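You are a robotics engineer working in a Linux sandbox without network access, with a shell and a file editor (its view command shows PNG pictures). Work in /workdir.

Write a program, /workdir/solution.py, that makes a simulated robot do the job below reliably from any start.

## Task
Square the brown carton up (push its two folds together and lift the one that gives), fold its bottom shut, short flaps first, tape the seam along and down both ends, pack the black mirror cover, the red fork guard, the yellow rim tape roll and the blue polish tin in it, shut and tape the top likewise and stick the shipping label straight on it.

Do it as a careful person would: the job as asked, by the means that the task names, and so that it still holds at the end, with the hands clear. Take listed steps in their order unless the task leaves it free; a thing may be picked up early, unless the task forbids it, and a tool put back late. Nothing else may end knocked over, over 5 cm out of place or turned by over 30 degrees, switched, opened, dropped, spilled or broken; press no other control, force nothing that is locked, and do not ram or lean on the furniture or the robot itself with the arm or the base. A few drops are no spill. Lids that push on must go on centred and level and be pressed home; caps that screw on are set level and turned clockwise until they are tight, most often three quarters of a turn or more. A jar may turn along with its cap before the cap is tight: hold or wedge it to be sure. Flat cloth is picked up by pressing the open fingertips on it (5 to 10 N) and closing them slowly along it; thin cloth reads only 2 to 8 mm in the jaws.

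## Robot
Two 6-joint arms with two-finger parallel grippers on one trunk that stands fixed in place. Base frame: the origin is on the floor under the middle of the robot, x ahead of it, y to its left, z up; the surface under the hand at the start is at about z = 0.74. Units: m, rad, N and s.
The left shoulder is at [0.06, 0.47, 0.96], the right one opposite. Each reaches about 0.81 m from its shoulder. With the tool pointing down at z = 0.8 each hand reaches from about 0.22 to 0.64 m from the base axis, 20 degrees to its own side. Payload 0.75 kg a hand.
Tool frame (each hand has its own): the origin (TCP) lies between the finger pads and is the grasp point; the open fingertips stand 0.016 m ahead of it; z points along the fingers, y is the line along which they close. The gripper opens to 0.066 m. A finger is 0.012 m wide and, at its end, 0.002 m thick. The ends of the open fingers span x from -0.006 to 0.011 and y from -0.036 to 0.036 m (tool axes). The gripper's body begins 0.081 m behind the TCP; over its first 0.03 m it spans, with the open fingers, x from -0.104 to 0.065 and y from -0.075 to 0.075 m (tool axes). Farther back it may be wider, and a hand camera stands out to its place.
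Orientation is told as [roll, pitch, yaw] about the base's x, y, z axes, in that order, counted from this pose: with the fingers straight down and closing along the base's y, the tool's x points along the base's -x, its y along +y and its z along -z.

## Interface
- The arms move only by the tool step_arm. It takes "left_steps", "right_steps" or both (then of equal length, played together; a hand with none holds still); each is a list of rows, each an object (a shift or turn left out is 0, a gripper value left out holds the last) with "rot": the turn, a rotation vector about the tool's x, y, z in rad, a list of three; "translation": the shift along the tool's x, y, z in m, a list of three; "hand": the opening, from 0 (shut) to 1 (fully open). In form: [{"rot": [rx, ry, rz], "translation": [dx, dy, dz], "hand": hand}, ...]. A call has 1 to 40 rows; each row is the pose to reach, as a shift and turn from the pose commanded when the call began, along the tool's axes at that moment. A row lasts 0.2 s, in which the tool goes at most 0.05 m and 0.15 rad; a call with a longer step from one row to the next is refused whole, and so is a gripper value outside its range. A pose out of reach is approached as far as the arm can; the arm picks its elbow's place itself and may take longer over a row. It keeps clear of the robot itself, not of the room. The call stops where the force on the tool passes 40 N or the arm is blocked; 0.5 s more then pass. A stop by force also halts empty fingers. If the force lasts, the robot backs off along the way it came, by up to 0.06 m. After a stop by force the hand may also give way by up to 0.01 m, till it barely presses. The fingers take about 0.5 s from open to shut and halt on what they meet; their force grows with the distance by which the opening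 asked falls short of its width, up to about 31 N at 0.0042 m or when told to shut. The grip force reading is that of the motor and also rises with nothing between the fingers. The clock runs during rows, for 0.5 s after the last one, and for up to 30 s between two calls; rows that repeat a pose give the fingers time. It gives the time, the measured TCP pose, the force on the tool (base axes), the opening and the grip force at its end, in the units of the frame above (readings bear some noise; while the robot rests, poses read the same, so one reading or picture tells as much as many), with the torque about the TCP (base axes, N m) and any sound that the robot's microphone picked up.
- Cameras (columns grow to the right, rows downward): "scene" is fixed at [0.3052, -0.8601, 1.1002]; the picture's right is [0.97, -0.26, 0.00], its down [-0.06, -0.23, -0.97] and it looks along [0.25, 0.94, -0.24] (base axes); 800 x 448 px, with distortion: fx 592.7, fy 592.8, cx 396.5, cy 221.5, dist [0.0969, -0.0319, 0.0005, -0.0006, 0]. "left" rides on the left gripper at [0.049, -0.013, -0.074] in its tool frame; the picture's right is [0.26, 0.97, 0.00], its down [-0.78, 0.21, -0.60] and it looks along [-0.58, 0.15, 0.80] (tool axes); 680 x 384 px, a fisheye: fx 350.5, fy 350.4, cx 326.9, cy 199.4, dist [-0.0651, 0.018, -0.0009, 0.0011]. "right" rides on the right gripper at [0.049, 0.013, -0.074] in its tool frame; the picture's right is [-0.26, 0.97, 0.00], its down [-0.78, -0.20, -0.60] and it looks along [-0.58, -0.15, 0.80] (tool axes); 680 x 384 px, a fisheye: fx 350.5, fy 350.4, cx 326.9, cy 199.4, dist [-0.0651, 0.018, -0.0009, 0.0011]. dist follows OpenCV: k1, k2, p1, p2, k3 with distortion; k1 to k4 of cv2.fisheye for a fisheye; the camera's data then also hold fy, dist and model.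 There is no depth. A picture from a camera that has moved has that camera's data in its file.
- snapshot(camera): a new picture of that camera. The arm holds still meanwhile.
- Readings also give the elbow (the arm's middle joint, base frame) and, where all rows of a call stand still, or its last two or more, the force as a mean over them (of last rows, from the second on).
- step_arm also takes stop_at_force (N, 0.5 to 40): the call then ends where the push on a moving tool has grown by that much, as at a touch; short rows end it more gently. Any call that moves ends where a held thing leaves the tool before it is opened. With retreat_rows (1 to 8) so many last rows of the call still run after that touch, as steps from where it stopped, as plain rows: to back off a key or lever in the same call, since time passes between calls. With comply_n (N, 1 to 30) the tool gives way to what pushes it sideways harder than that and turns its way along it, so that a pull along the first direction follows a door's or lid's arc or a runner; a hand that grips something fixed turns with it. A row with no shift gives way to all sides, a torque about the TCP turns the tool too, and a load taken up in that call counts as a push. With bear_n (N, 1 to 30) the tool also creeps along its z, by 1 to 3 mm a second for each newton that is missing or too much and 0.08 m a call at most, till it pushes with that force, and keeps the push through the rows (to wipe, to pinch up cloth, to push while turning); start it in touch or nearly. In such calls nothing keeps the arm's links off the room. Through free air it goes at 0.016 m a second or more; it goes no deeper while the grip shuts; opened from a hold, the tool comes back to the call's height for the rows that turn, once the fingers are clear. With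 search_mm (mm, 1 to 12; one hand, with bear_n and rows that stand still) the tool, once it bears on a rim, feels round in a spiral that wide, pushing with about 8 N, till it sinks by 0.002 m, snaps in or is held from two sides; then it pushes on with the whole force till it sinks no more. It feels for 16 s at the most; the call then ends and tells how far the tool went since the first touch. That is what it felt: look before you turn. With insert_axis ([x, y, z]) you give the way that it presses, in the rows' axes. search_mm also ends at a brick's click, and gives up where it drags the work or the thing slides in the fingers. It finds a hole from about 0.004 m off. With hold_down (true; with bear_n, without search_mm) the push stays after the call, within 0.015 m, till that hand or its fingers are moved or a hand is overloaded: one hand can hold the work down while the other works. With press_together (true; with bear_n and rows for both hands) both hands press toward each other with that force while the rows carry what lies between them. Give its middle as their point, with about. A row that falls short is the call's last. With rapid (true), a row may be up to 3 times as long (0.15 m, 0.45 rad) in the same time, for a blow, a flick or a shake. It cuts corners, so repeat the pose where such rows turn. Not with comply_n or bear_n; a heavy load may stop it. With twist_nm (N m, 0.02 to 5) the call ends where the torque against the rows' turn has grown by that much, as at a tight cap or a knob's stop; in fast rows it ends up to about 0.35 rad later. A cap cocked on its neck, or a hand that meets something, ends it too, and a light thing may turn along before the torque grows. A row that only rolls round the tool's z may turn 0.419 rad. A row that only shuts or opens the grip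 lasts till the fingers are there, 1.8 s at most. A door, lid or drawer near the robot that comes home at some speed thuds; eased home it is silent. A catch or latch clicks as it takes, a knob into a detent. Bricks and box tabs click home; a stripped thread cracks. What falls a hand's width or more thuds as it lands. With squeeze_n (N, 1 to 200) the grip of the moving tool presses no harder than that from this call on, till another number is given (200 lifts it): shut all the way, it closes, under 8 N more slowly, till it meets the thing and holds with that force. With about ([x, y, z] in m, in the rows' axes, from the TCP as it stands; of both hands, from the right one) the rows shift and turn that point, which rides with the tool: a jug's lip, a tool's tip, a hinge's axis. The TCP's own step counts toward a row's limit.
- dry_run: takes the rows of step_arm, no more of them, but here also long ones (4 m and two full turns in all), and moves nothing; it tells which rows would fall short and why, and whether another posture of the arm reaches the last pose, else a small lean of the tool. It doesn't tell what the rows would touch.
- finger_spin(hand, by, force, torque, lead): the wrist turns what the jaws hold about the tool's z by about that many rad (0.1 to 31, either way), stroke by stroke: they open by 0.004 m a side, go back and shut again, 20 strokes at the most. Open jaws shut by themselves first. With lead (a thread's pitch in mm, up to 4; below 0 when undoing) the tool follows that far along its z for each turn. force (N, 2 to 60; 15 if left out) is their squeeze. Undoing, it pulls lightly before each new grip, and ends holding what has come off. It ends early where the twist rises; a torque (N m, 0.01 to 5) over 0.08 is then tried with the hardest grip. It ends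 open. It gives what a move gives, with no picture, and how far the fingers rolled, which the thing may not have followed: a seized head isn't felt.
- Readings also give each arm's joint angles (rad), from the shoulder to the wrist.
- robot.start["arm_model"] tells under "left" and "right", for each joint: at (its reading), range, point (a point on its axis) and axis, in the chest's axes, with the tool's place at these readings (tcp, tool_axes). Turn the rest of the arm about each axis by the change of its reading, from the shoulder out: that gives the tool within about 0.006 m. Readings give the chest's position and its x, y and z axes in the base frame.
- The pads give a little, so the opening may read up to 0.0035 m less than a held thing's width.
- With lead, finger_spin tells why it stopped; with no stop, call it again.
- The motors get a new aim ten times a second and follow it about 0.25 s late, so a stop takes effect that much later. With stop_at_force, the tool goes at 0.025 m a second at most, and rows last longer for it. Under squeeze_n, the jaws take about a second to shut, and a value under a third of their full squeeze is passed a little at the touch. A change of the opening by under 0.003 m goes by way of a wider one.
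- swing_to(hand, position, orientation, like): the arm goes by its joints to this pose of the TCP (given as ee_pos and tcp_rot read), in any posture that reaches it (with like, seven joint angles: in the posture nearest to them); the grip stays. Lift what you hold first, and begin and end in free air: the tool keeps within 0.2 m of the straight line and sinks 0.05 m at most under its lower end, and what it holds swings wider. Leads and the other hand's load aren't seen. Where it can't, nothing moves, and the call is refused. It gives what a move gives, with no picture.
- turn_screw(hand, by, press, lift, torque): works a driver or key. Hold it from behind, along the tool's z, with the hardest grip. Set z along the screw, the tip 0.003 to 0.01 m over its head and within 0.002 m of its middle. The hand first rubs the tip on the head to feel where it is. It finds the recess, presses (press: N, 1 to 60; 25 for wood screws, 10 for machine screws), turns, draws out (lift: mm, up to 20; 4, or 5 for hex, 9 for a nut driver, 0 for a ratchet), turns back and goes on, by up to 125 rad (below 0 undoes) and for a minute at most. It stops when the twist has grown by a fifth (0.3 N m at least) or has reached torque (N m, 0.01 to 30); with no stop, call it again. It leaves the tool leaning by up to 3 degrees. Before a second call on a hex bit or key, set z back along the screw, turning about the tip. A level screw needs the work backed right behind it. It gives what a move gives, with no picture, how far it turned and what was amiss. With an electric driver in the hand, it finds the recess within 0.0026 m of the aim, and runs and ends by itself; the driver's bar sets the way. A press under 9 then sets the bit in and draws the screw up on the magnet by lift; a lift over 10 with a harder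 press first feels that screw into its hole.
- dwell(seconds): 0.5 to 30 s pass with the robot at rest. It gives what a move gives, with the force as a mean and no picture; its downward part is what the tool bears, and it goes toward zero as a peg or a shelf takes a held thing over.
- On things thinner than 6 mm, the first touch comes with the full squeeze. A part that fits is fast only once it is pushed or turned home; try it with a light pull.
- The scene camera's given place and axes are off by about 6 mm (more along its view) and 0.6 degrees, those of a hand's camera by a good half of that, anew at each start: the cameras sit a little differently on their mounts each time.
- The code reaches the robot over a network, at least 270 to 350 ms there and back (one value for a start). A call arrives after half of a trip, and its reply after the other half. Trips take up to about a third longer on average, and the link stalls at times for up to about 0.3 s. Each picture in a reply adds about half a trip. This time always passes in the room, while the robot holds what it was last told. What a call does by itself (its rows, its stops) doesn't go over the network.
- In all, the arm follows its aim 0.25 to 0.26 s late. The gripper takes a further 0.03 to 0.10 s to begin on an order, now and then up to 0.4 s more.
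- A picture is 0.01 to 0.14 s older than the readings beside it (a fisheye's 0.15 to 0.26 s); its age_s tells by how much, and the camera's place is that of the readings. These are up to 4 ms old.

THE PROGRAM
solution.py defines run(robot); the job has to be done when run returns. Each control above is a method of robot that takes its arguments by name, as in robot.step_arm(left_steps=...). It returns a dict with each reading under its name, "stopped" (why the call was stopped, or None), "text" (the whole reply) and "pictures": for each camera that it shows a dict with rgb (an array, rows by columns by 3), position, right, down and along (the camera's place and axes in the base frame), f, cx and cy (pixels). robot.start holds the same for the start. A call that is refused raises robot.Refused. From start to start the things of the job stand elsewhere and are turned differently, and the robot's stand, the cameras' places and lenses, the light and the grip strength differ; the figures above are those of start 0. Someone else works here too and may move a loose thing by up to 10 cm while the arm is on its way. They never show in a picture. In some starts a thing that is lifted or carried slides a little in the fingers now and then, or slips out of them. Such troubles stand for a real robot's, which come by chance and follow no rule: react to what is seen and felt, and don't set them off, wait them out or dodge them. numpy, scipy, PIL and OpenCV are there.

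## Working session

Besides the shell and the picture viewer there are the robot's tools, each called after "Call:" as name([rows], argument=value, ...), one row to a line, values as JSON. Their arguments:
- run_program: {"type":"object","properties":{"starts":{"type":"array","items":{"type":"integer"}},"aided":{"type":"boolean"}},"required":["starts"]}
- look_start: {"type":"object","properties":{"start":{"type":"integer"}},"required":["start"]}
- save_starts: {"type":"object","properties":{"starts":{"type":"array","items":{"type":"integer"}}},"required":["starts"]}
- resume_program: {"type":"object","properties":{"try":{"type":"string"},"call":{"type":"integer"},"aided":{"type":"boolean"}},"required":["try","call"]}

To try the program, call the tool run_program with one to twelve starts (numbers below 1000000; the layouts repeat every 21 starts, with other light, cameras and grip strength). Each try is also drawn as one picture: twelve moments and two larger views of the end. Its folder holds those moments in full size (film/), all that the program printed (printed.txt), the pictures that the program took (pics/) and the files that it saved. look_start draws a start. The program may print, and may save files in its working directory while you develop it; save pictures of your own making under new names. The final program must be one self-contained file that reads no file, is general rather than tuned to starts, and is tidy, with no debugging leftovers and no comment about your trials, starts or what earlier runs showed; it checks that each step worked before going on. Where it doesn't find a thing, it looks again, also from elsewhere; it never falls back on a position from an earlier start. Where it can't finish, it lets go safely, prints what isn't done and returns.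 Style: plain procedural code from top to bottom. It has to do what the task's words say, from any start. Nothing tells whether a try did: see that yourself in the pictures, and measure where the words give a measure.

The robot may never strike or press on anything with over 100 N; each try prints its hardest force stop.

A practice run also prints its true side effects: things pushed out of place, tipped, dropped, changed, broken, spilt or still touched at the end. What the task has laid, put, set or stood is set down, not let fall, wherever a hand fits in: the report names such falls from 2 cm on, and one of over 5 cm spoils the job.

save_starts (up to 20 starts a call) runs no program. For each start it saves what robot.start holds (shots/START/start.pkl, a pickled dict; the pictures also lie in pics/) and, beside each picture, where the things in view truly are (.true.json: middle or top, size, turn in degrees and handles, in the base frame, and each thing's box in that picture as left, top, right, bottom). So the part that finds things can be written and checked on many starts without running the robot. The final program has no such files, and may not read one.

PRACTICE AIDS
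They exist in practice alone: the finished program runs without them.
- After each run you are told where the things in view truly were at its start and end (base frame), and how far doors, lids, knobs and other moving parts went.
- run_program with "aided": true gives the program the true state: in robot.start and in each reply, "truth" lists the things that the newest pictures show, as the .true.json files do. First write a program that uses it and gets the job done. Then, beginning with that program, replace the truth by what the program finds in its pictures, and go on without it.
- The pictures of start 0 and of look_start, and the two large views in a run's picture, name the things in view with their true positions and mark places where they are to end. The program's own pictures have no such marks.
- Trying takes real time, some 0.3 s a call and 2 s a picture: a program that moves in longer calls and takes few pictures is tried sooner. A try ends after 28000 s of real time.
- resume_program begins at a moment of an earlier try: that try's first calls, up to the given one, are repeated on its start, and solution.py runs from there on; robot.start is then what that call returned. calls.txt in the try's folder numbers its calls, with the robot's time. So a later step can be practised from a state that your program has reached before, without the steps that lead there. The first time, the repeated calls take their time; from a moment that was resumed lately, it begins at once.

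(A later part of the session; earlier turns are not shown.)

```bash
cd /workdir; cat src/b_vision.py; cat src/c_find.py
```

```text
# ---------------------------------------------------------------- cameras

def nominal_mount(hand):
    s = SIDE[hand]
    along = unit(vec(-0.577, 0.153 * s, 0.802))
    right = unit(np.cross(np.cross(along, vec(0.256 * s, 0.9666, 0)), along))
    return vec(0.0487, -0.0128 * s, -0.0738), np.column_stack([right, np.cross(along, right), along])


def mount(hand, error):
    p, R = nominal_mount(hand)
    return p + error[:3], from_rotvec(error[3:]) @ R


def camera_pose(view, offset, mount_error):
    p, R = forward(view.hand, view.joints + offset)
    at, axes = mount(view.hand, mount_error)
    return p + R @ at, R @ axes


def look(hand):
    """A picture from a hand's camera, with its true pose and its colours relative to the table's green."""
    picture = state.robot.snapshot(camera=hand)["pictures"][hand]
    at, axes = nominal_mount(hand)
    R = Rotation.from_matrix(np.column_stack([picture["right"], picture["down"], picture["along"]])).as_matrix() @ axes.T
    view = SimpleNamespace(hand=hand, lens=picture, joints=inverse(hand, (picture["position"] - R @ at, R), read_joints(hand)))
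    view.pose = camera_pose(view, state.arm[hand].offset, state.arm[hand].mount)
    view.rgb = cv2.GaussianBlur(picture["rgb"].astype(np.float32), (0, 0), 0.8)
    logs = np.log(cv2.GaussianBlur(view.rgb, (0, 0), 0.9) + 4)
    tone = np.dstack([logs[..., 0] - logs[..., 1], logs[..., 2] - logs[..., 1], logs[..., 1]])
    if hand not in state.white:
        green = (tone[..., 0] < -0.1) & (tone[..., 1] < -0.04) & (view.rgb[..., 1] > 45)
        state.white[hand] = np.median(tone[green], axis=0)
    view.tone = tone - state.white[hand].astype(np.float32)
    return view


def hide_fingers(view, opening):
    """Blank out the hand's own fingers and the dark corners of the picture."""
    at, axes = mount(view.hand, state.arm[view.hand].mount)
    hidden = np.ones(view.tone.shape[:2], np.uint8)
    cv2.circle(hidden, (round(view.lens["cx"]), round(view.lens["cy"])), 350, 0, -1)
    for s in (1, -1):
        for t in np.arange(0, 0.07, 0.005):
            corners = [vec(x, s * (opening / 2 + y), 0.016 - k) for k in (t, t + 0.005)
                       for x in (-0.001 - 0.354 * k, 0.0094 + 0.158 * k) for y in (0, 0.002 + 0.554 * k)]
            cv2.fillConvexPoly(hidden, cv2.convexHull(project(view, np.array(corners), (at, axes)).astype(np.int32)), 1)
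    view.tone[cv2.dilate(hidden, np.ones((9, 9))) > 0] = -9
    return view


def is_table(tone):
    return (np.hypot(tone[..., 0], tone[..., 1]) < 0.13) & (tone[..., 2] > -1.0)


def is_card(tone):
    return (tone[..., 0] > 0.37) & (tone[..., 0] < 0.66) & (tone[..., 1] < -0.05) & (tone[..., 1] > -0.4)


def is_carton(tone):
    """Card or tape."""
    return (tone[..., 0] > 0.37) & (tone[..., 0] < 1.0) & (tone[..., 1] < -0.03) & (tone[..., 1] > -1.2)


def project(view, points, pose=None):
    p, R = pose or view.pose
    c, k = view.lens, view.lens["dist"]
    Q = (np.atleast_2d(points) - p) @ R
    r = np.hypot(Q[:, 0], Q[:, 1]) + 1e-12
    t = np.arctan2(r, Q[:, 2])
    t2 = np.minimum(t * t, 2.5)
    s = t * (1 + t2 * (k[0] + t2 * (k[1] + t2 * (k[2] + t2 * k[3])))) / r
    return np.column_stack([Q[:, 0] * s * c["f"] + c["cx"], Q[:, 1] * s * c["fy"] + c["cy"]])


def rays(view, pixels):
    c, k = view.lens, view.lens["dist"]
    pixels = np.atleast_2d(pixels)
    x, y = (pixels[:, 0] - c["cx"]) / c["f"], (pixels[:, 1] - c["cy"]) / c["fy"]
    t = d = np.hypot(x, y) + 1e-12
    for _ in range(10):
        t = d / (1 + t ** 2 * (k[0] + t ** 2 * (k[1] + t ** 2 * (k[2] + t ** 2 * k[3]))))
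    return np.column_stack([x / d * np.sin(t), y / d * np.sin(t), np.cos(t)]) @ view.pose[1].T


def on_level(view, pixels, z):
    d = rays(view, pixels)
    return view.pose[0] + d * ((z - view.pose[0][2]) / np.minimum(d[:, 2], -1e-3))[:, None]


def sample(image, pixels, outside=0.0):
    """Picture values at an array of pixels (rows by columns by 2)."""
    pixels = pixels.astype(np.float32)
    return cv2.remap(image, pixels[..., 0], pixels[..., 1], cv2.INTER_LINEAR, borderValue=(outside,) * 3)


def dotted(lines, spacing=0.006):
    """Points along lines (from, to, outward) with each point's direction and outward side."""
    parts = []
    for a, b, out in lines:
        n = max(3, int(np.linalg.norm(b - a) / spacing))
        parts.append((np.linspace(a, b, n), np.tile(unit(b - a), (n, 1)), np.tile(out, (n, 1))))
    return [np.concatenate(column) for column in zip(*parts)]


def find_edges(view, dots, reach, strength, pose=None):
    """Seek the edge across each dot, up to `reach` pixels away. Gives its pixel, its normal and whether it was found.

    strength(rgb, tone) scores each place of the profiles, which run outward in half pixels."""
    points, along, out = dots
    middle = project(view, points, pose)
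    normal = (project(view, points + along * 1e-4, pose) - middle)[:, ::-1] * vec(1, -1)
    normal /= np.linalg.norm(normal, axis=1, keepdims=True) + 1e-12
    normal *= np.where(((project(view, points + out * 1e-4, pose) - middle) * normal).sum(1) < 0, -1, 1)[:, None]
    steps = np.arange(-reach - 8, reach + 8.1, 0.5)
    pixels = middle[:, None] + normal[:, None] * steps[None, :, None]
    score = strength(sample(view.rgb, pixels), sample(view.tone, pixels, -9.0))
    k, best = np.arange(len(points)), score[:, 16:-16].argmax(1) + 16
    a, b, c = score[k, best - 1], score[k, best], score[k, best + 1]
    fine = np.where((a > 0) & (c > 0), np.clip((a - c) / np.minimum(2 * (a - 2 * b + c), -1e-6), -1, 1), 0)
    return middle + normal * (steps[best] + 0.5 * fine)[:, None], normal, b > 1


def misfit(view, points, edges, pose=None):
    pixels, normal, found = edges
    return ((project(view, points, pose) - pixels) * normal).sum(1) * found


def ahead(profiles, pixels):
    """The profiles' values so many pixels farther out."""
    return np.roll(profiles, -int(2 * pixels), axis=1)


def fall(profiles):
    return ahead(profiles, -1) - ahead(profiles, 1)


def card_on_table(rgb, tone):
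    card, table = is_card(tone), is_table(tone)
    return fall(rgb[..., 0]) / 10 * (ahead(card, -3) & ahead(card, -5) & (ahead(table, 3) | ahead(table, 6)))


def finger_edge(rgb, tone):
    light = rgb.max(2)
    return -fall(light) / 8 * (ahead(tone[..., 2], -3) < -0.55)


# ---------------------------------------------------------------- calibration

def finger_dots():
    """Outline of the open fingertips, in the tool frame."""
    lines = []
    for s in (1, -1):
        back, a, b, pad = (vec(x, y * s, z) for x, y, z in ((0.014, 0.0487, -0.012), (0.0094, 0.0331, 0.016),
                                                          (-0.001, 0.033, 0.016), (-0.0116, 0.0359, -0.014)))
        lines += [(0.8 * a + 0.2 * b, 0.2 * a + 0.8 * b, vec(0, -s, 1)), (0.9 * b + 0.1 * pad, pad, vec(-1, -s, 0)),
                  (0.9 * a + 0.1 * back, back, vec(1, 0, 0.5))]
    return dotted(lines, 0.0015)


def flat_dots(place):
    """Outline of the flat carton's upper face; place is (x, y, heading from its right fold to its left)."""
    lines = [(vec(-0.1795, -0.045, 0.0128), vec(-0.1795, 0.045, 0.0128), -X)]
    for s in (1, -1):
        lines += [(vec(0.173, 0.123 * s, 0.0075), vec(0.037, 0.123 * s, 0.012), Y * s),
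                  (vec(0.023, 0.1266 * s, 0.0128), vec(-0.17, 0.1266 * s, 0.0128), Y * s),
                  (vec(0.1785, 0.055 * s, 0.0072), vec(0.1785, 0.118 * s, 0.0072), X),
                  (vec(-0.1756, 0.058 * s, 0.0128), vec(-0.1756, 0.12 * s, 0.0128), -X)]
    points, along, out = (a @ spin_z(np.radians(place[2])).T for a in dotted(lines))
    return points + vec(place[0], place[1], TABLE), along, out


def survey(views, test, z):
    """Maps of the table at height z, in which `test` holds and in which bare table shows in some view. Rows go along x."""
    grid = np.dstack([*np.meshgrid(MAP_X, MAP_Y, indexing="ij"), np.full((len(MAP_X), len(MAP_Y)), z)])
    tones = np.array([sample(view.tone, project(view, grid.reshape(-1, 3)).reshape(*grid.shape[:2], 2), -9.0) for view in views])
    return test(tones).any(0), is_table(tones).any(0)


def rough_place(views, z, half, angles):
    """Where an oblong of card with these half sides lies at height z, to a centimetre or two, or None."""
    card, table = survey(views, is_carton, z)
    votes = np.where(table, -1, card).astype(np.float32)
    dx, dy = np.meshgrid(*[np.arange(-56, 57) * CELL] * 2, indexing="ij")
    best = (0.3, None)
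    for angle in angles:
        a, b = level(angle)[:2]
        beyond = np.maximum(np.abs(dx * a + dy * b) - half[0], np.abs(dy * a - dx * b) - half[1])
        kernel = (beyond < 0) - 0.7 * ((beyond > 0) & (beyond < 0.03))
        score = cv2.filter2D(votes, -1, (kernel / (beyond < 0).sum()).astype(np.float32), borderType=cv2.BORDER_CONSTANT)
        i, j = np.unravel_index(score.argmax(), score.shape)
        if score[i, j] > best[0]:
            best = (score[i, j], vec(MAP_X[i], MAP_Y[j], angle))
    return best[1]


def rough_flat(views):
    return rough_place(views, TABLE + 0.01, (0.179, 0.125), range(30, 151, 3))


def facing(hand, R, target, distance):
    """The tool pose with axes R whose camera looks at `target`, drawn toward the shoulder till it is in reach."""
    at, axes = nominal_mount(hand)
    pose = placed(at + axes[:, 2] * distance, R, target)
    home = vec(0.33, 0.33 * SIDE[hand], 1.0)
    for t in np.linspace(0, 1, 21):
        trial = pose[0] + (home - pose[0]) * t, R
        if joint_room(inverse(hand, trial)) > 0.1:
            break
    return trial


def mount_shift(views):
    """How the camera sits on its hand, from the fingertips' outline in the mean of the pictures."""
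    mean = SimpleNamespace(lens=views[0].lens, rgb=np.mean([v.rgb for v in views], 0), tone=np.mean([v.tone for v in views], 0))
    dots, error = finger_dots(), np.zeros(6)
    for reach in (25, 14, 6, 3):
        edges = find_edges(mean, dots, reach, finger_edge, mount(views[0].hand, error))
        error = least_squares(lambda e: np.r_[misfit(mean, dots[0], edges, mount(views[0].hand, e)), e[:3] / 0.002, e[3:] / 0.003],
                              error, loss="soft_l1").x
    return error, lambda e: misfit(mean, dots[0], edges, mount(views[0].hand, e))


def tip_height(hand, joints):
    """How far the lowest corner of the open fingers is above the table."""
    p, R = forward(hand, joints)
    return min((p + R @ (CAMERA_EDGE + s * 0.034 * Y))[2] for s in (1, -1)) - TABLE


def fit_arms(views, place, touches):
    """Learn joint offsets and camera mounts from pictures of the flat carton and from joint readings in touch with the table.

    Gives the carton's place, or None where a picture does not fit."""
    fingers = {hand: mount_shift([v for v in views if v.hand == hand]) for hand in SIDE}
    part = {"left": slice(3, 15), "right": slice(15, 27)}
    spread = np.r_[np.radians([0.6, 0.6, 0.6, 2.5, 1.5, 3.0]), [0.004] * 3, [0.006] * 3]
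    x = np.r_[place, np.zeros(6), fingers["left"][0], np.zeros(6), fingers["right"][0]]

    def pose(view, x):
        return camera_pose(view, x[part[view.hand]][:6], x[part[view.hand]][6:])

    def errors(x):
        points = flat_dots(x[:3])[0]
        return np.concatenate([misfit(v, points, e, pose(v, x)) * 0.5 for v, e in zip(views, edges)]
                              + [np.r_[fingers[hand][1](x[part[hand]][6:]), x[part[hand]] / spread] for hand in SIDE]
                              + [np.full(60, tip_height(hand, joints + x[part[hand]][:6]) / 0.001) for hand, joints in touches.items()])

    for reach in (45, 25, 12, 5, 3):
        dots = flat_dots(x[:3])
        edges = [find_edges(v, dots, reach, card_on_table, pose(v, x)) for v in views]
        x = least_squares(errors, x, loss="soft_l1", f_scale=max(1.0, reach / 10), max_nfev=8,
                          x_scale=np.r_[0.01, 0.01, 1, spread, spread]).x
    dots = flat_dots(x[:3])
    for view in views:
        found = find_edges(view, dots, 20, card_on_table, pose(view, x))
        if (np.abs(misfit(view, dots[0], found, pose(view, x)))[found[2]] < 2.5).sum() < 0.6 * max(found[2].sum(), 20):
            return None
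    for hand, arm in state.arm.items():
        arm.target = arm.target + x[part[hand]][:6] - arm.offset
        arm.offset, arm.mount = x[part[hand]][:6], x[part[hand]][6:]
    return x[:3]


def table_pose(s, place, lift, push=0.0):
    """A hand on the table beside the flat carton's left or right fold."""
    out = s * level(place[2])
    return *placed(CAMERA_EDGE, inward(out, 65), vec(place[0], place[1], TABLE + lift) + 0.2 * out), -push * Z


def touch_table(place):
    """Each arm's joint readings with its fingertips on the table."""
    travel_both(table_pose, (place, 0.11), (place, 0))
    both(table_pose, (place, 0.015), grip=dict.fromkeys(SIDE, 1))
    both(table_pose, (place, 0.003), (place, 0, 8), pace=0.004, rest=1)
    touches = {hand: read_joints(hand) for hand in SIDE if abs(tip_height(hand, read_joints(hand) + state.arm[hand].offset)) < 0.009}
    both(table_pose, (place, 0.003), (place, 0.04), pace=0.012)
    return touches


def overview():
    """Pictures of the whole table from above."""
    views = []
    for y, yaw in ((0.36, 0), (0.2, -35)):
        go({hand: [(vec(0.38, y * s, 1.06), turn(Z, yaw * s) @ turn(Y, 25) @ DOWN)] for hand, s in SIDE.items()}, rest=1)
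        views += [look(hand) for hand in SIDE]
    return views


def calibrate():
    """Learn the arms' true joint angles and camera mounts from the flat carton, and keep the pictures. Gives the carton's place."""
    for hand in SIDE:
        swing(hand, (vec(0.33, 0.36 * SIDE[hand], 1.06), DOWN))
    for _ in range(3):
        wide = overview()
        place = rough_flat(wide)
        if place is None:
            continue
        views = []
        for hand, s in SIDE.items():
            move("right" if hand == "left" else "left", (vec(0.3, -0.42 * s, 1.04), DOWN))
            for lean, pitch, roll in ((55, 0, -20), (50, -15, -90), (20, 15, -80), (5, 20, 0), (30, 0, 50), (60, 10, 60)):
                R = turn(X, -lean * s) @ turn(Y, pitch) @ DOWN @ turn(Z, roll * s)
                pose = facing(hand, R, vec(place[0], place[1], TABLE), 0.33)
                move(hand, (np.maximum(pose[0], vec(0.24, -1, 0.89)), R), rest=1)
                views.append(look(hand))
        move("right", (vec(0.3, -0.42, 1.04), DOWN))
        place = fit_arms(views, place, {})
        if place is not None:
            place = fit_arms(views, place, touch_table(place))
        if place is not None:
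            for view in wide + views:
                view.pose = camera_pose(view, state.arm[view.hand].offset, state.arm[view.hand].mount)
            state.views = [hide_fingers(view, OPENING) for view in wide + views]
            return place
    raise Trouble("the flat carton was not found")


# ---------------------------------------------------------------- shapes in pictures

def block(middle, a, b, c):
    """Corners of a block with the half edges a, b and c."""
    return middle + np.array(list(product((1, -1), repeat=3))) @ np.array([a, b, c])


def drum(middle, radius, half):
    """Points on the rims of a cylinder that stands along z."""
    return middle + np.array([radius * level(a) + s * half * Z for a in range(0, 360, 20) for s in (1, -1)])


def outline(view, solids):
    """Dots on the outline of some convex solids, as (weights of their corners, direction, outward side)."""
    corners = np.concatenate(solids)
    seen = (corners - view.pose[0]) @ view.pose[1]
    flat = (seen[:, :2] / np.maximum(seen[:, 2:], 0.02)).astype(np.float32)
    ends = np.cumsum([len(solid) for solid in solids])
    hulls = [end - len(solid) + cv2.convexHull(flat[end - len(solid):end], returnPoints=False).ravel() for solid, end in zip(solids, ends)]
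    dots, pick = [], np.eye(len(corners))
    for hull in hulls:
        for i, j in zip(hull, np.roll(hull, -1)):
            length, out = np.linalg.norm(corners[j] - corners[i]), unit((flat[j] - flat[i])[::-1] * vec(1, -1))
            for t in np.linspace(0, 1, 2 * round(length / 0.005) + 1)[1::2]:
                weights = (1 - t) * pick[i] + t * pick[j]
                spot = weights @ seen
                beside = tuple(spot[:2] / max(spot[2], 0.02) + 0.008 * out)
                if all(cv2.pointPolygonTest(flat[other], beside, False) < 0 for other in hulls):
                    dots.append((weights, (corners[j] - corners[i]) / length, view.pose[1][:, :2] @ out))
    return [np.array(column) for column in zip(*dots)]


def rim_of(test):
    """An edge strength for find_edges: the step in colour where `test` ceases to hold."""
    def strength(rgb, tone):
        inside, outside = test(tone), ~test(tone) & (tone[..., 2] > HIDDEN)
        step = ahead(rgb, -4) - ahead(rgb, 4)
        slope = (fall(rgb) * step).sum(2) / (np.linalg.norm(step, axis=2) + 1)
        return slope / 6 * (ahead(inside, -3) & ahead(inside, -5) & ahead(outside, 3) & ahead(outside, 5))
    return strength


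def agreement(views, solids, test):
    """The share of the solids' outline along which the pictures show the right colour inside and another outside."""
    good = bad = dots = 0
    for view in views:
        weights, _, out = outline(view, solids)
        points = weights @ np.concatenate(solids)
        middle = project(view, points)
        step = project(view, points + out * 1e-4) - middle
        step *= 4 / np.linalg.norm(step, axis=1, keepdims=True)
        inside, outside = sample(view.tone, np.array([middle - step, middle + step]), -9.0)
        good += (test(inside) & ~test(outside) & (outside[:, 2] > HIDDEN)).sum()
        bad += (test(outside) | ~test(inside) & (inside[:, 2] > -0.7)).sum()
        dots += len(points)
    return good / max(good + bad, 0.3 * dots)


def softened(errors):
    """Errors whose squares grow only in proportion when they are large."""
    return errors / (1 + errors ** 2) ** 0.25


def fit_shape(views, shape, start, spread, test):
    """The numbers x, near `start`, for which the solids shape(x) match the pictures, or None."""
    def errors(x):
        corners = np.concatenate(shape(x))
        return np.concatenate([misfit(v, dots[0] @ corners, e) for v, dots, e in zip(views, outlines, edges)])

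    x, spread = np.array(start, float), np.array(spread, float)
    for reach in (36, 20, 10, 5, 3):
        outlines = [outline(v, shape(x)) for v in views]
        edges = [find_edges(v, (dots[0] @ np.concatenate(shape(x)), *dots[1:]), reach, rim_of(test)) for v, dots in zip(views, outlines)]
        x = least_squares(lambda x: np.r_[softened(errors(x) / 2), 3 * (x - start) / spread], x, x_scale=spread, max_nfev=8).x
    return x if agreement(views, shape(x), test) > 0.68 else None


def patches(view, test, z):
    """Each patch of a colour that shows whole, laid on the level z: its middle, the way it is longest, its length and its width."""
    mask = cv2.morphologyEx(test(view.tone).astype(np.uint8), cv2.MORPH_OPEN, np.ones((3, 3)))
    mask = cv2.morphologyEx(mask, cv2.MORPH_CLOSE, np.ones((5, 5)))
    unseen = cv2.dilate((view.tone[..., 2] <= HIDDEN).astype(np.uint8), np.ones((5, 5)), borderValue=1)
    found = []
    for contour in cv2.findContours(mask, cv2.RETR_EXTERNAL, cv2.CHAIN_APPROX_NONE)[0]:
        pixels = contour[:, 0]
        if len(pixels) > 40 and unseen[pixels[:, 1], pixels[:, 0]].sum() < 4:
            points = on_level(view, pixels, z)[:, :2]
            (x, y), sides, angle = cv2.minAreaRect(points.astype(np.float32))
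            found.append(SimpleNamespace(at=vec(x, y, z), along=level(angle + 90 * (sides[1] > sides[0])), length=max(sides), width=min(sides),
                                         pixels=pixels, points=points))
    return [patch for patch in found if 0.18 < patch.at[0] < 0.85 and abs(patch.at[1]) < 0.68]


def tones_at(view, points):
    """The colours at those of the points that show in the picture."""
    tone = sample(view.tone, project(view, points)[None], -9.0)[0]
    return tone[tone[:, 2] > HIDDEN]


# ---------------------------------------------------------------- the carton

def standing_shape(x, rim):
    """Solids of the standing carton; x holds its place, heading and skew, then the near, far, left and right flaps' angles."""
    at, d, n = vec(x[0], x[1], rim), level(x[2]), level(x[2] - 90 + x[3])
    down = Z * (TABLE - rim) / 2
    solids = [np.vstack([block(at + down, d * LONG, n * (SHORT + CARD), down), block(at + down, d * (LONG + CARD), n * SHORT, down)])]
    for angle, out, hinge, side in zip(x[4:], (d, -d, n, -n), (LONG, LONG, SHORT, SHORT), (n * 0.0715, n * 0.0715, d * 0.102, d * 0.102)):
        up = leaning(Z, -out, angle)
        middle = at + out * (hinge + CARD / 2) + up * FLAP / 2 - Z * CARD * (hinge == LONG)
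        solids.append(block(middle, up * FLAP / 2, side, leaning(out, Z, angle) * CARD / 2))
    return solids


def lying_shape(x):
    """The carton lying on a long wall; x holds the place that it had when flat and how far its walls are raised."""
    u = level(x[2])
    left, rise = vec(x[0], x[1], TABLE) + 0.179 * u, 0.148 * leaning(-u, Z, x[3])
    edge = np.array([left, left - 0.21 * u, left - 0.21 * u + rise, left + rise])
    edge = np.vstack([edge, edge + 0.007 * Z])
    return [np.vstack([edge + s * 0.125 * np.cross(u, Z) for s in (1, -1)])]


def carton_at(x, y, angle, rim, flaps, skew=0.0):
    """The standing carton: the middle of its rim, the ways to its near end and to its left side, and its flaps' angles."""
    top = rim + FLAP * np.cos(np.radians(min(np.abs(flaps).min(), 90)))
    return SimpleNamespace(at=vec(x, y, rim), d=level(angle), n=level(angle - 90), angle=angle, skew=skew, flaps=np.array(flaps, float), top=top)


def fit_standing(views, box):
    """The carton as the pictures show it, near where `box` says, or None."""
    start = np.r_[box.at[:2], box.angle, box.skew, box.flaps]
    spread = np.r_[0.06, 0.06, 25, 15, np.where(np.abs(box.flaps) < 5, 2, 15)]
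    x = fit_shape(views, lambda x: standing_shape(x, box.at[2]), start, spread, is_carton)
    return None if x is None else carton_at(*x[:3], box.at[2], x[4:], x[3])


def see(hand):
    return hide_fingers(look(hand), width(hand))


def sight(hand, target, azimuth, elevation, distance):
    """A pose within reach from which the hand's camera looks at `target`, as nearly as may be in the given way."""
    at, axes = nominal_mount(hand)
    home = heading(target - vec(0.06, 0.47 * SIDE[hand], 0))
    poses = []
    for drawn, lowered, roll in product((0, 0.5, 1), (0, 12, 24), (0, 30, -30, 60, -60, 90, -90, 130, -130, 180)):
        ahead_of = level(azimuth + drawn * wrap(home - azimuth))
        along = leaning(ahead_of, -Z, elevation - lowered)
        R = turn(along, roll) @ tool_axes(along, -ahead_of) @ tool_axes(axes[:, 2], X).T
        pose = placed(at, R, target - distance * along)
        poses.append((min(room(hand, [pose])[0] - 0.12, 5 * headroom(hand, pose) - 0.05), pose))
        if poses[-1][0] > 0:
            break
    return max(poses, key=lambda scored: scored[0])[1]


def look_at(target, azimuths, elevation, distance):
    """Pictures of a place, one from each hand named in `azimuths`, with the fingers open."""
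    for hand, azimuth in azimuths.items():
        travel(hand, sight(hand, target, azimuth, elevation, distance))
    go({hand: [aim(hand)] for hand in azimuths}, dict.fromkeys(azimuths, 1), rest=2)
    return [see(hand) for hand in azimuths]


def find_standing(box):
    """Look at the standing carton, which should be about as `box` says. Gives it as it is, or None."""
    state.box, at = box, box.at
    for azimuth, distance in ((65, 0.38), (40, 0.42), (90, 0.42)):
        views = look_at(vec(*at[:2], box.at[2] - 0.02), {"left": -azimuth, "right": azimuth}, 48, distance)
        found = fit_standing(views, box)
        if not found:
            rough = rough_place(views, TABLE + 0.05, (LONG + 0.01, SHORT + 0.01), box.angle + np.arange(-60, 61, 4))
            at = at if rough is None else rough
            found = rough is not None and fit_standing(views, carton_at(*rough, box.at[2], box.flaps))
        if found:
            state.box = found
            return found
    return None


def refind(box, flaps=None):
    found = find_standing(box if flaps is None else carton_at(*box.at[:2], box.angle, box.at[2], flaps))
    if not found:
        raise Trouble("the carton does not stand as it should")
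    return found


def fit_lying(views, place):
    return fit_shape(views, lying_shape, place, [0.06, 0.06, 25, 12], is_carton)


def find_lying(place):
    """Look for the carton lying on a long wall, about at `place`. Gives its place and how far its walls are raised, or None."""
    at = place
    for azimuth in (65, 30, 90):
        views = look_at(vec(*at[:2], TABLE), {"left": -azimuth, "right": azimuth}, 52, 0.42)
        rough = rough_flat(views)
        if rough is not None:
            at = rough
            for raised in (2, 20, 40):
                found = fit_lying(views, np.r_[rough, raised])
                if found is not None:
                    return found
    return None


def free_table(place):
    """A map of how far each spot of the table is from the nearest thing, the flat carton at `place` apart."""
    dx, dy = np.meshgrid(MAP_X - place[0], MAP_Y - place[1], indexing="ij")
    a, b = level(place[2])[:2]
    under = (np.abs(dx * a + dy * b) < 0.195) & (np.abs(dy * a - dx * b) < 0.14)
    free = cv2.morphologyEx((survey(state.views, is_carton, TABLE)[1] | under).astype(np.uint8), cv2.MORPH_CLOSE, np.ones((3, 3)))
    return CELL * (cv2.distanceTransform(free, cv2.DIST_L2, 5) - cv2.distanceTransform(1 - free, cv2.DIST_L2, 5))


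def roomiest(free, places, corners, enough):
    """Of some places (x, y, heading), best first, the one that leaves an outline the most room, up to `enough`."""
    edge = np.concatenate([np.linspace(a, b, 16) for a, b in zip(corners, np.roll(corners, 1, axis=0))])

    def score(place):
        x, y = (edge @ turn(Z, place[2]).T)[:, :2].T + np.array(place)[:2, None]
        spare = free[np.searchsorted(MAP_X, x - CELL / 2), np.searchsorted(MAP_Y, y - CELL / 2)].min()
        return min(spare, enough) - 0.2 * np.linalg.norm(np.subtract(place, places[0]) * vec(1, 1, 0.002))
    return max(places, key=score)


# ---------------------------------------------------------------- the other things

def is_black(tone):
    return (tone[..., 2] < -0.75) & (tone[..., 2] > HIDDEN)


def is_red(tone):
    return (tone[..., 0] > 1.1) & (tone[..., 1] > -0.1)


def is_yellow(tone):
    return (tone[..., 0] > 0.25) & (tone[..., 0] < 0.6) & (tone[..., 1] < -0.55) & (tone[..., 2] > HIDDEN)


def is_blue(tone):
    return (tone[..., 0] < 0.1) & (tone[..., 1] > 0.55)


def is_white(tone):
    return (np.hypot(tone[..., 0] - 0.25, tone[..., 1] - 0.14) < 0.15) & (tone[..., 2] > 0.05)


def is_tape(tone):
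    return (tone[..., 0] > 0.52) & (tone[..., 0] < 1.1) & (tone[..., 1] < -0.28)


def spot(view, test, z, length, breadth, allowed=lambda at: at[1] > -0.48):
    """The patch of this colour that has about this length and breadth, or None."""
    fitting = [p for p in patches(view, test, z)
               if -0.015 < p.length - length < 0.03 and -0.018 < p.width - breadth < 0.03 and allowed(p.at)]
    return min(fitting, key=lambda p: abs(p.length - length) + abs(p.width - breadth), default=None)


def beside_carton(at):
    """Whether a place is on the left part of the table, where the goods lie, and outside the carton."""
    return at[1] > -0.08 and max(abs((at - state.box.at) @ state.box.d) - LONG, abs((at - state.box.at) @ state.box.n) - SHORT) > 0.01


def spot_gun(view):
    """The tape gun lying on its side, by the red hub of its roll and its red handle, or None."""
    hub = spot(view, is_red, 0.794, 0.066, 0.066)
    handles = [p for p in patches(view, is_red, 0.769) if 0.11 < p.length < 0.16 and p.width < 0.05]
    for handle in handles if hub else ():
        angle = heading(hub.at - handle.at) - heading(GUN_ROLL - GUN_HANDLE)
        if abs(np.linalg.norm((hub.at - handle.at)[:2]) - np.linalg.norm(GUN_ROLL - GUN_HANDLE)) < 0.012 and abs(wrap(heading(handle.along) - angle, 180)) < 10:
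            return SimpleNamespace(at=vec(*hub.at[:2], 0.769) - turn(Z, angle) @ GUN_ROLL, angle=angle, handle=handle)
    return None


def seek(hand, what, spotter, places, distance):
    """Find a thing and measure it from close above: first where it was last seen, then from above each of some places."""
    known = next(filter(None, map(spotter, state.views[::-1])), None)
    targets = ([known.at] if known else []) + [vec(x, y, TABLE) for x, y in places]
    for k, target in enumerate(targets):
        far = distance if known and k == 0 else 0.38
        for _ in range(3):
            view, = look_at(target, {hand: heading(target - vec(0.06, 0.47 * SIDE[hand], 0))}, 80, far)
            state.views.append(view)
            thing = spotter(view)
            if not thing:
                break
            if far == distance and np.linalg.norm((thing.at - target)[:2]) < 0.03:
                return thing
            target, far = thing.at, distance
    raise Trouble(f"the {what} was not found")


def still_there(view, patch):
    """Whether no bare table shows where a patch was."""
    inner = patch.at + 0.7 * (np.c_[patch.points, np.full(len(patch.points), patch.at[2])] - patch.at)
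    tones = tones_at(view, inner)
    return len(tones) > 10 and (is_table(tones) & ~is_black(tones)).mean() < 0.1
```

```bash
cd /workdir; cat src/e_tape.py src/f_pack.py src/g_run.py
```

```text
# ---------------------------------------------------------------- taping

def gun_grasp(gun, slope, lift=0.0, load=0.0, along=-0.036):
    """The right hand on the handle of the gun as it lies on the table."""
    R = turn(Z, gun.angle)
    return gun.at + R @ vec(along, GUN_HANDLE[1], lift - 0.006), R @ inward(-X, slope) @ ROLLED, load * Z


def gun_frame(box, along, height, lean, side=0.0, cant=0.0):
    """The gun's roller and axes over the seam: so far from the far end and above the flaps, its handle leaning ahead."""
    nose = -leaning(Z, box.d, lean)
    roller = box.at + (along - LONG - CARD) * box.d + (height + CARD / 2) * Z + side * box.n
    return roller, np.column_stack([nose, np.cross(-box.n, nose), -box.n]) @ turn(Y, cant)


def gun_pose(held, frame, push=0 * Z):
    """The hand's pose that puts the gun into a frame with its roller pushing; `held` is the hand's pose in the gun's frame."""
    roller, axes = frame
    tcp, weight = roller + axes @ (held[0] - GUN_ROLLER), GUN_WEIGHT * Z
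    return tcp, axes @ held[1], np.r_[push + weight, np.cross(roller - tcp, push) + np.cross(axes @ (0.03 * X - held[0]), weight)]


def settled_grip():
    """The hand's pose in the gun's frame, once the gun has swung in the fingers till its handle rests on the hand."""
    return vec(-0.0515, -0.0175, -0.0205), inward(-X, 42.5) @ ROLLED


def holds_gun():
    return width("right") > 0.012


def take_gun(box):
    """Find the gun and lift it. Gives where it lay."""
    for _ in range(4):
        gun = seek("right", "tape gun", spot_gun, [(0.38, -0.27), (0.3, -0.36), (0.48, -0.36), (0.3, -0.14), (0.5, -0.14), (0.38, 0.1)], 0.3)
        later = [gun_pose(settled_grip(), gun_frame(box, *stage)) for stage in ((-0.04, 0.06, 0), (0, -0.05, 0), (0.24, -0.01, 58))]
        travel("right", gun_grasp(gun, 80, 0.09), gun_grasp(gun, 80), gun_grasp(gun, 80, 0.2), *later)
        move("right", gun_grasp(gun, 80, 0.07), grip=1, rest=1)
        if not still_there(see("right"), gun.handle):
            continue
        move("right", gun_grasp(gun, 80), pace=0.012)
        set_grip("right", 0, squeeze_n=12)
        if holds_gun():
            move("right", gun_grasp(gun, 80, 0.04, 2), gun_grasp(gun, 80, 0.15, GUN_WEIGHT), pace=0.012, rest=2)
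        set_grip("right", 0, squeeze_n=200)
        if holds_gun():
            return gun
        set_grip("right", 1)
    raise Trouble("the tape gun could not be picked up")


def return_gun(gun):
    """Lay the gun down where it lay."""
    move("right", gun_grasp(gun, 70, 0.22, GUN_WEIGHT, -0.04), gun_grasp(gun, 70, 0.11, GUN_WEIGHT, -0.04))
    set_grip("right", 0, squeeze_n=14)
    move("right", gun_grasp(gun, 72, 0.02, 2, -0.04), gun_grasp(gun, 72, 0, 0, -0.04), pace=0.01, rest=1)
    set_grip("right", 1, squeeze_n=200)
    move("right", gun_grasp(gun, 72, 0.15, 0, -0.04))


def sight_gun(frame):
    """The hand's pose in the gun's frame as the left camera sees it, the gun being about in `frame`, or None."""
    def moved(x):
        axes = frame[1] @ turn(Y, x[2])
        return frame[0] + frame[1] @ vec(x[0], 0, x[1]), axes

    def shape(x):
        roller, axes = moved(x)
        roll, nose = drum(GUN_ROLL, 0.053, 0.024), drum(GUN_ROLLER, 0.0125, 0.024)
        return [roller + (solid - GUN_ROLLER) @ axes.T for solid in (roll, np.vstack([nose, drum(GUN_ROLL - 0.04 * Y, 0.012, 0.024)]))]

    view = see("left")
    for shift in (0, 0.025, -0.025):
        x = fit_shape([view], shape, [0, shift, np.degrees(-shift / 0.19)], [0.04, 0.05, 12], is_tape)
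        if x is not None:
            (roller, axes), (tcp, R) = moved(x), where("right")
            return GUN_ROLLER + axes.T @ (tcp - roller), axes.T @ R
    return None


def straddle_pose(box, lift, push=0.0, along=0.06, yaw=0.0):
    """The open left hand on both long flaps, astride the seam near the near end."""
    return *placed(CAMERA_EDGE, inward(level(box.angle + yaw), 50), box.at + along * box.d + (lift + CARD / 2) * Z), -push * Z


def steady_pose(box, lift, push=0.0, side=0.055):
    """The open left hand on the left flap, clear of the gun's way."""
    return *placed(CAMERA_EDGE, inward(box.n, 35), box.at + side * box.n + (lift + CARD / 2) * Z), -push * Z


def lay_tape(box):
    """Roll one strip up the far end, along the seam and down the near end, and cut it, while the left hand holds the carton."""
    def roll(*stages, pace=0.01):
        poses = [gun_pose(held, gun_frame(box, *stage), push) for push, *stage in stages]
        return move("right", *poses, pace=pace, rest=2) and holds_gun()

    held, free, d, end = settled_grip(), 0 * Z, box.d, 2 * (LONG + CARD)
    travel("left", straddle_pose(box, 0.11), straddle_pose(box, 0), steady_pose(box, 0))
    move("left", straddle_pose(box, 0.06), grip=1)
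    move("left", straddle_pose(box, 0, 3), straddle_pose(box, 0, 16), pace=0.012)
    over = (-0.035, 0.035, 6)
    laid = roll((free, -0.04, 0.09, 0, -0.08), (free, *over), pace=0.03)
    for _ in range(2):
        seen = laid and sight_gun(gun_frame(box, *over))
        held, laid = seen or held, bool(seen)
        laid = laid and roll((free, *over))
    laid = (laid and roll((free, -0.03, -0.046, 0), pace=0.02)
            and roll((5 * d, 0.005, -0.042, 0), (5 * d, 0.005, 0, 2), (free, 0.008, 0.004, 4), (free, 0.008, 0.022, 6), (free, 0.018, 0.02, 6))
            and roll((d - 5 * Z, 0.02, 0.013, 6), (-5 * Z, 0.08, 0.013, 8)))
    move("left", straddle_pose(box, 0), straddle_pose(box, 0.03, 0, 0.08), pace=0.01)
    if laid:
        move("left", shifted(straddle_pose(box, 0.04, 0, 0.06, -45), 0.09 * box.n), steady_pose(box, 0.03, 0, 0.07))
        move("left", steady_pose(box, 0), steady_pose(box, 0, 18), pace=0.012)
        laid = (roll((-5 * Z, 0.15, 0.013, 40), (-5 * Z, end - 0.03, 0.013, 58, 0.003), (-5 * Z, end - 0.003, 0.013, 58, 0.003))
                and roll((-Z, end + 0.028, 0.014, 58, 0.005), (free, end + 0.028, -0.008, 58, 0.007, CANT))
                and roll((-4.5 * d, end + 0.008, -0.008, 58, 0.007, CANT), (-4.5 * d, end + 0.008, -0.041, 58, 0.005, CANT))
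                and roll((-4.5 * d, end + 0.008, -0.041, 36, 0.005, CANT))
                and roll((free, end + 0.035, -0.041, 36, 0.005, CANT), (free, end + 0.035, 0.05, 36)))
        move("left", steady_pose(box, 0), steady_pose(box, 0.1, 0, 0.12))
    if not laid:
        move("right", (*shifted(aim("right"), 0.09 * Z), GUN_WEIGHT * Z * holds_gun()), pace=0.015)
    move("right", (*shifted(aim("right"), -0.2 * box.n + 0.04 * Z), GUN_WEIGHT * Z * holds_gun()))


def shows_tape(view, middles, across):
    """Whether a strip through these points is more orange than the card beside it, nearly all the way."""
    pixels = np.array([project(view, middles + v * across) for v in (-0.05, -0.012, -0.006, 0.006, 0.012, 0.05)])
    tone = sample(view.tone, pixels, -9.0)
    orange = tone[..., 0] - tone[..., 1]
    seen = (tone[..., 2] > HIDDEN).all(0)
    return seen.mean() > 0.5 and (np.median(orange[1:-1], 0) > np.minimum(orange[0], orange[-1]) + 0.15)[seen].mean() > 0.85


def is_taped(box):
    """Look whether tape runs along the seam and down both ends."""
    if box.flaps[2:].min() < 80:
        return False
    for hand, s, azimuth in (("left", 1, -65), ("right", -1, 135)):
        end = box.at + s * box.d * (LONG + CARD)
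        view, = look_at(end - s * 0.02 * box.d, {hand: azimuth}, 52, 0.24)
        if not (shows_tape(view, np.linspace(end - 0.008 * Z, end - 0.03 * Z, 12), box.n)
                and shows_tape(view, np.linspace(end - s * 0.008 * box.d, box.at, 30) + CARD / 2 * Z, box.n)):
            return False
    return True


def tape_seam(box):
    """Tape the folded flaps shut and put the gun back."""
    for _ in range(4):
        gun = take_gun(box)
        state.gun_home = state.gun_home or gun
        lay_tape(box)
        if holds_gun():
            return_gun(state.gun_home)
        box = refind(box, [90, 90, 80, 80])
        if is_taped(box):
            return box
    raise Trouble("the tape does not lie along the seam and down both ends")


# ---------------------------------------------------------------- packing

def clearance(pose, points):
    """How far the hand stays from some points."""
    local = (points - pose[0]) @ pose[1]
    return min(np.linalg.norm(np.maximum(np.maximum(low - local, local - high), 0), axis=1).min() for low, high in HAND_BLOCKS)


def plan_grasp(box, thing, offset, ways, placing):
    """The poses that take a thing off the table: the grasp, drawn back along the fingers, and high above."""
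    solids = standing_shape(np.r_[box.at[:2], box.angle, 0, box.flaps], box.at[2])
    points = np.concatenate([np.linspace(a, b, 12) for solid in solids for a, b in combinations(solid, 2)])
    plans = []
    for lean, x in product((20, 30, 40), ways):
        grasp = vec(*(thing.at - offset * x)[:2], TABLE + 0.022), inward(x, 90 - lean)
        back = shifted(grasp, -0.08 * grasp[1][:, 2])
        poses = [grasp, back, (vec(*back[0][:2], 0.96), back[1])]
        clear = min(clearance(between(a, b, t), points) for a, b in zip(poses, poses[1:]) for t in (0, 0.3, 0.6))
        plans.append((min(clear, 0.02) * 5 + min(room("left", poses + placing)[0], 0.15) - 0.002 * lean + 0.001 * (x @ box.n), poses))
    return max(plans, key=lambda plan: plan[0])[1]


def pack_one(box, name, test, size, offset, along, roll, height):
    """Take one thing off the table and set it down in the carton, `along` from its middle toward the near end."""
    R = turn(box.n, roll) @ inward(box.n, 70)
    inside = vec(*box.at[:2], height) + along * box.d - 0.025 * box.n
    above = inside - 0.25 * along * box.d
    placing = [(vec(*above[:2], 0.96), R), (above + 0.01 * Z, R), (inside, R)]
    places = [(0.34, 0.34), (0.5, 0.44), (0.56, 0.25), (0.36, 0.52), (0.62, 0.08), (0.66, 0.42), (0.3, 0.2), (0.42, 0.22), (0.55, 0.56)]
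    for _ in range(5):
        thing = seek("left", name, lambda view: spot(view, test, TABLE + size[2] / 2, *size[:2], beside_carton), places, 0.22)
        ways = [thing.along, -thing.along] if offset else [level(a) for a in range(0, 360, 20)]
        grasp, back, high = plan_grasp(box, thing, offset, ways, placing)
        travel("left", high, back, grasp, back, high, *placing)
        move("left", back, grip=1, rest=1)
        if not still_there(see("left"), thing):
            continue
        move("left", grasp, pace=0.01, rest=1)
        set_grip("left", 0, squeeze_n=15)
        if (width("left") > 0.015 and move("left", back, pace=0.015) and move("left", high, placing[0]) and width("left") > 0.015
                and move("left", *placing[1:], pace=0.015, rest=1) and width("left") > 0.015 and lag("left") < 0.01):
            set_grip("left", min(1.0, (width("left") + 0.012) / OPENING), squeeze_n=200)
            move("left", shifted(placing[1], 0.01 * Z), placing[0], pace=0.02)
            return
        if width("left") > 0.015:
            move("left", (vec(*aim("left")[0][:2], 0.96), aim("left")[1]), high, back, grasp, pace=0.02)
        set_grip("left", 1, squeeze_n=200)
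    raise Trouble(f"the {name} could not be put in")


def pack(box):
    """Put the long things across the carton's ends, the roll between them and the tin on the roll."""
    park("right")
    pack_one(box, "mirror cover", is_black, (0.102, 0.049, 0.03), 0.012, 0.042, 12, 0.779)
    pack_one(box, "fork guard", is_red, (0.13, 0.042, 0.025), 0.024, -0.06, -25, 0.778)
    pack_one(box, "rim tape roll", is_yellow, (0.056, 0.056, 0.02), 0.0, -0.01, 0, 0.776)
    pack_one(box, "polish tin", is_blue, (0.056, 0.056, 0.028), 0.0, -0.01, 0, 0.792)
    return refind(box)


# ---------------------------------------------------------------- the label

def tab_pose(point, along, slope):
    """The right fingertips at a point, pointing along the label and closing from above and below."""
    return placed(TIP, tool_axes(leaning(along, -Z, slope), np.cross(Z, along)), point)


def spot_label(view):
    return spot(view, is_white, 0.815, 0.114, 0.076)


def take_label(laying):
    """Pinch the end of the label that stands out of its feeder and lift it off."""
    for _ in range(3):
        label = seek("right", "label", spot_label, [(0.58, -0.22), (0.68, -0.24), (0.56, -0.34), (0.56, -0.1), (0.45, -0.25)], 0.24)
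        along = label.along * np.sign(label.along[0])
        front, inside, high = (tab_pose(label.at + (u - 0.057) * along + z * Z, along, 40) for u, z in ((-0.015, 0.003), (0.012, 0.003), (0, 0.14)))
        travel("right", shifted(front, 0.07 * Z), front, inside, high, laying)
        move("right", shifted(front, 0.05 * Z), grip=0.5, rest=1)
        if is_white(tones_at(see("right"), label.at + 0.7 * (np.c_[label.points, [0.815] * len(label.points)] - label.at))).mean() < 0.5:
            continue
        move("right", front, inside, pace=0.008, rest=1)
        set_grip("right", 0)
        return move("right", shifted(inside, 0.04 * Z), high, pace=0.008)
    raise Trouble("the label could not be taken")


def held_label(x, pose):
    """Corners of the label in the hand; x holds how far it stands out, its shift to the side, its turn and how it droops."""
    tip, side, along = pose[0] + pose[1] @ TIP, pose[1][:, 0], pose[1][:, 2]
    along, side = leaning(along, side, x[2]), leaning(side, -along, x[2])
    down = np.cross(along, side) * np.sign(np.cross(along, side) @ -Z)
    start = tip + x[1] * side
    return np.array([start + x[0] * t * leaning(along, down, x[3] * t ** 0.5) + s * 0.038 * side for t in (0.15, 0.55, 1) for s in (1, -1)])


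def dab_pose(box, point, lift, push=0.0):
    """The left fingertips on the label, one beside the other along the seam."""
    return *placed(CAMERA_EDGE, inward(box.n, 65), point + lift * Z), -push * Z


def stick_label(box):
    """Lay the label along the right long flap, its far end first, and press it on all over."""
    middle, along = box.at - 0.036 * box.n + CARD / 2 * Z, -box.d
    hover = tab_pose(middle - 0.025 * along + 0.105 * Z, along, 32)
    park("left")
    for _ in range(3):
        take_label(hover)
        move("right", hover, rest=1)
        views = look_at(middle + 0.02 * along + 0.06 * Z, {"left": box.angle + 130}, 50, 0.24)
        x = fit_shape(views, lambda x: [held_label(x, where("right"))], [0.107, 0, 0, 13], [0.015, 0.025, 12, 4], is_white)
        if x is not None:
            break
        set_grip("right", 1)
    else:
        raise Trouble("the label does not stay in the fingers")

    def laying(height, back=0.0):
        reach = np.sqrt((x[0] - 0.001) ** 2 - min(height, 0.072) ** 2) + back
        point = middle + (0.057 - reach) * along - x[1] * np.cross(Z, along) + height * Z
        return placed(TIP, tab_pose(point, along, 32)[1] @ turn(Y, -x[2]), point)

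    far = middle + 0.035 * along
    travel("left", dab_pose(box, far + 0.09 * box.n, 0.08), dab_pose(box, far, 0))
    move("right", *[laying(height) for height in (0.09, 0.075, 0.06, 0.045, 0.025, 0.012)], pace=0.008, rest=1)
    move("left", dab_pose(box, far, 0.03), grip=0)
    move("left", dab_pose(box, far, 0), dab_pose(box, far, 0, 5), pace=0.012, rest=1)
    set_grip("right", 0.15)
    move("right", laying(0.016, 0.015), laying(0.032, 0.035), pace=0.006)
    move("right", laying(0.12, 0.08))
    move("left", dab_pose(box, far, 0), dab_pose(box, far, 0.02), pace=0.012)
    park("right")
    move("left", dab_pose(box, middle, 0.02), grip=0.4)
    spots = [middle + u * along + v * box.n for v in (0, -0.026, 0.026) for u in (0.029, 0, -0.029)]
    move("left", *[dab_pose(box, at, *stage) for at in spots for stage in ((0.015,), (0, 1), (0, 7), (0, 7), (0,), (0.015,))], pace=0.012)
    view, = look_at(middle, {"left": -70}, 70, 0.26)
    label = spot(view, is_white, middle[2], 0.114, 0.076)
    if not label or np.linalg.norm(label.at - middle) > 0.03 or abs(label.along @ box.n) > 0.1:
        raise Trouble("the label does not lie straight on the carton")


# ---------------------------------------------------------------- the job

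def choose_places(place):
    """Where to stand the carton up, and where to fold, tape and pack it, clear of the other things."""
    free = free_table(place)
    bent = np.array([a * LONG * X + b * SHORT * level(130) for a, b in ((1, 1), (1, -1), (-1, -1), (-1, 1))]) @ turn(Z, -slant(130)).T
    square = np.array([vec(a * LONG, b * SHORT, 0) for a, b in ((1, 1), (1, -1), (-1, -1), (-1, 1))])
    stand = roomiest(free, list(product((0.36, 0.35, 0.37), (0.02, 0, -0.02, 0.04, 0.06), (90, 80, 100))), bent, 0.025)
    site = roomiest(free, list(product((0.362, 0.355, 0.37), (-0.02, -0.03, -0.01, 0), (158, 155))), square, 0.05)
    return np.array(stand), np.array(site)


def let_go():
    """Lay the gun down if it is still held, and take the hands clear."""
    if state.gun_home and holds_gun() and width("right") < 0.03:
        return_gun(state.gun_home)
    for hand in SIDE:
        set_grip(hand, 1, squeeze_n=200)
        park(hand)


def run(robot):
    begin(robot)
    state.gun_home = None
    left_to_do = ["squaring up", "folding the bottom", "taping the bottom", "packing", "folding the top", "taping the top", "labelling"]
    try:
        place = calibrate()
        stand, site = choose_places(place)
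        box = square_up(place, stand)
        left_to_do.pop(0)
        box = fold_flaps(splay(turn_to(box, site), site), site)
        left_to_do.pop(0)
        box = tape_seam(box)
        left_to_do.pop(0)
        box = pack(splay(turn_to(turn_over(box, site), site), site))
        left_to_do.pop(0)
        box = fold_flaps(box, site)
        left_to_do.pop(0)
        box = tape_seam(box)
        left_to_do.pop(0)
        stick_label(box)
    except (Trouble, robot.Refused) as trouble:
        print(f"Stopped: {trouble}. Not done: {', '.join(left_to_do)}.")
    let_go()
```

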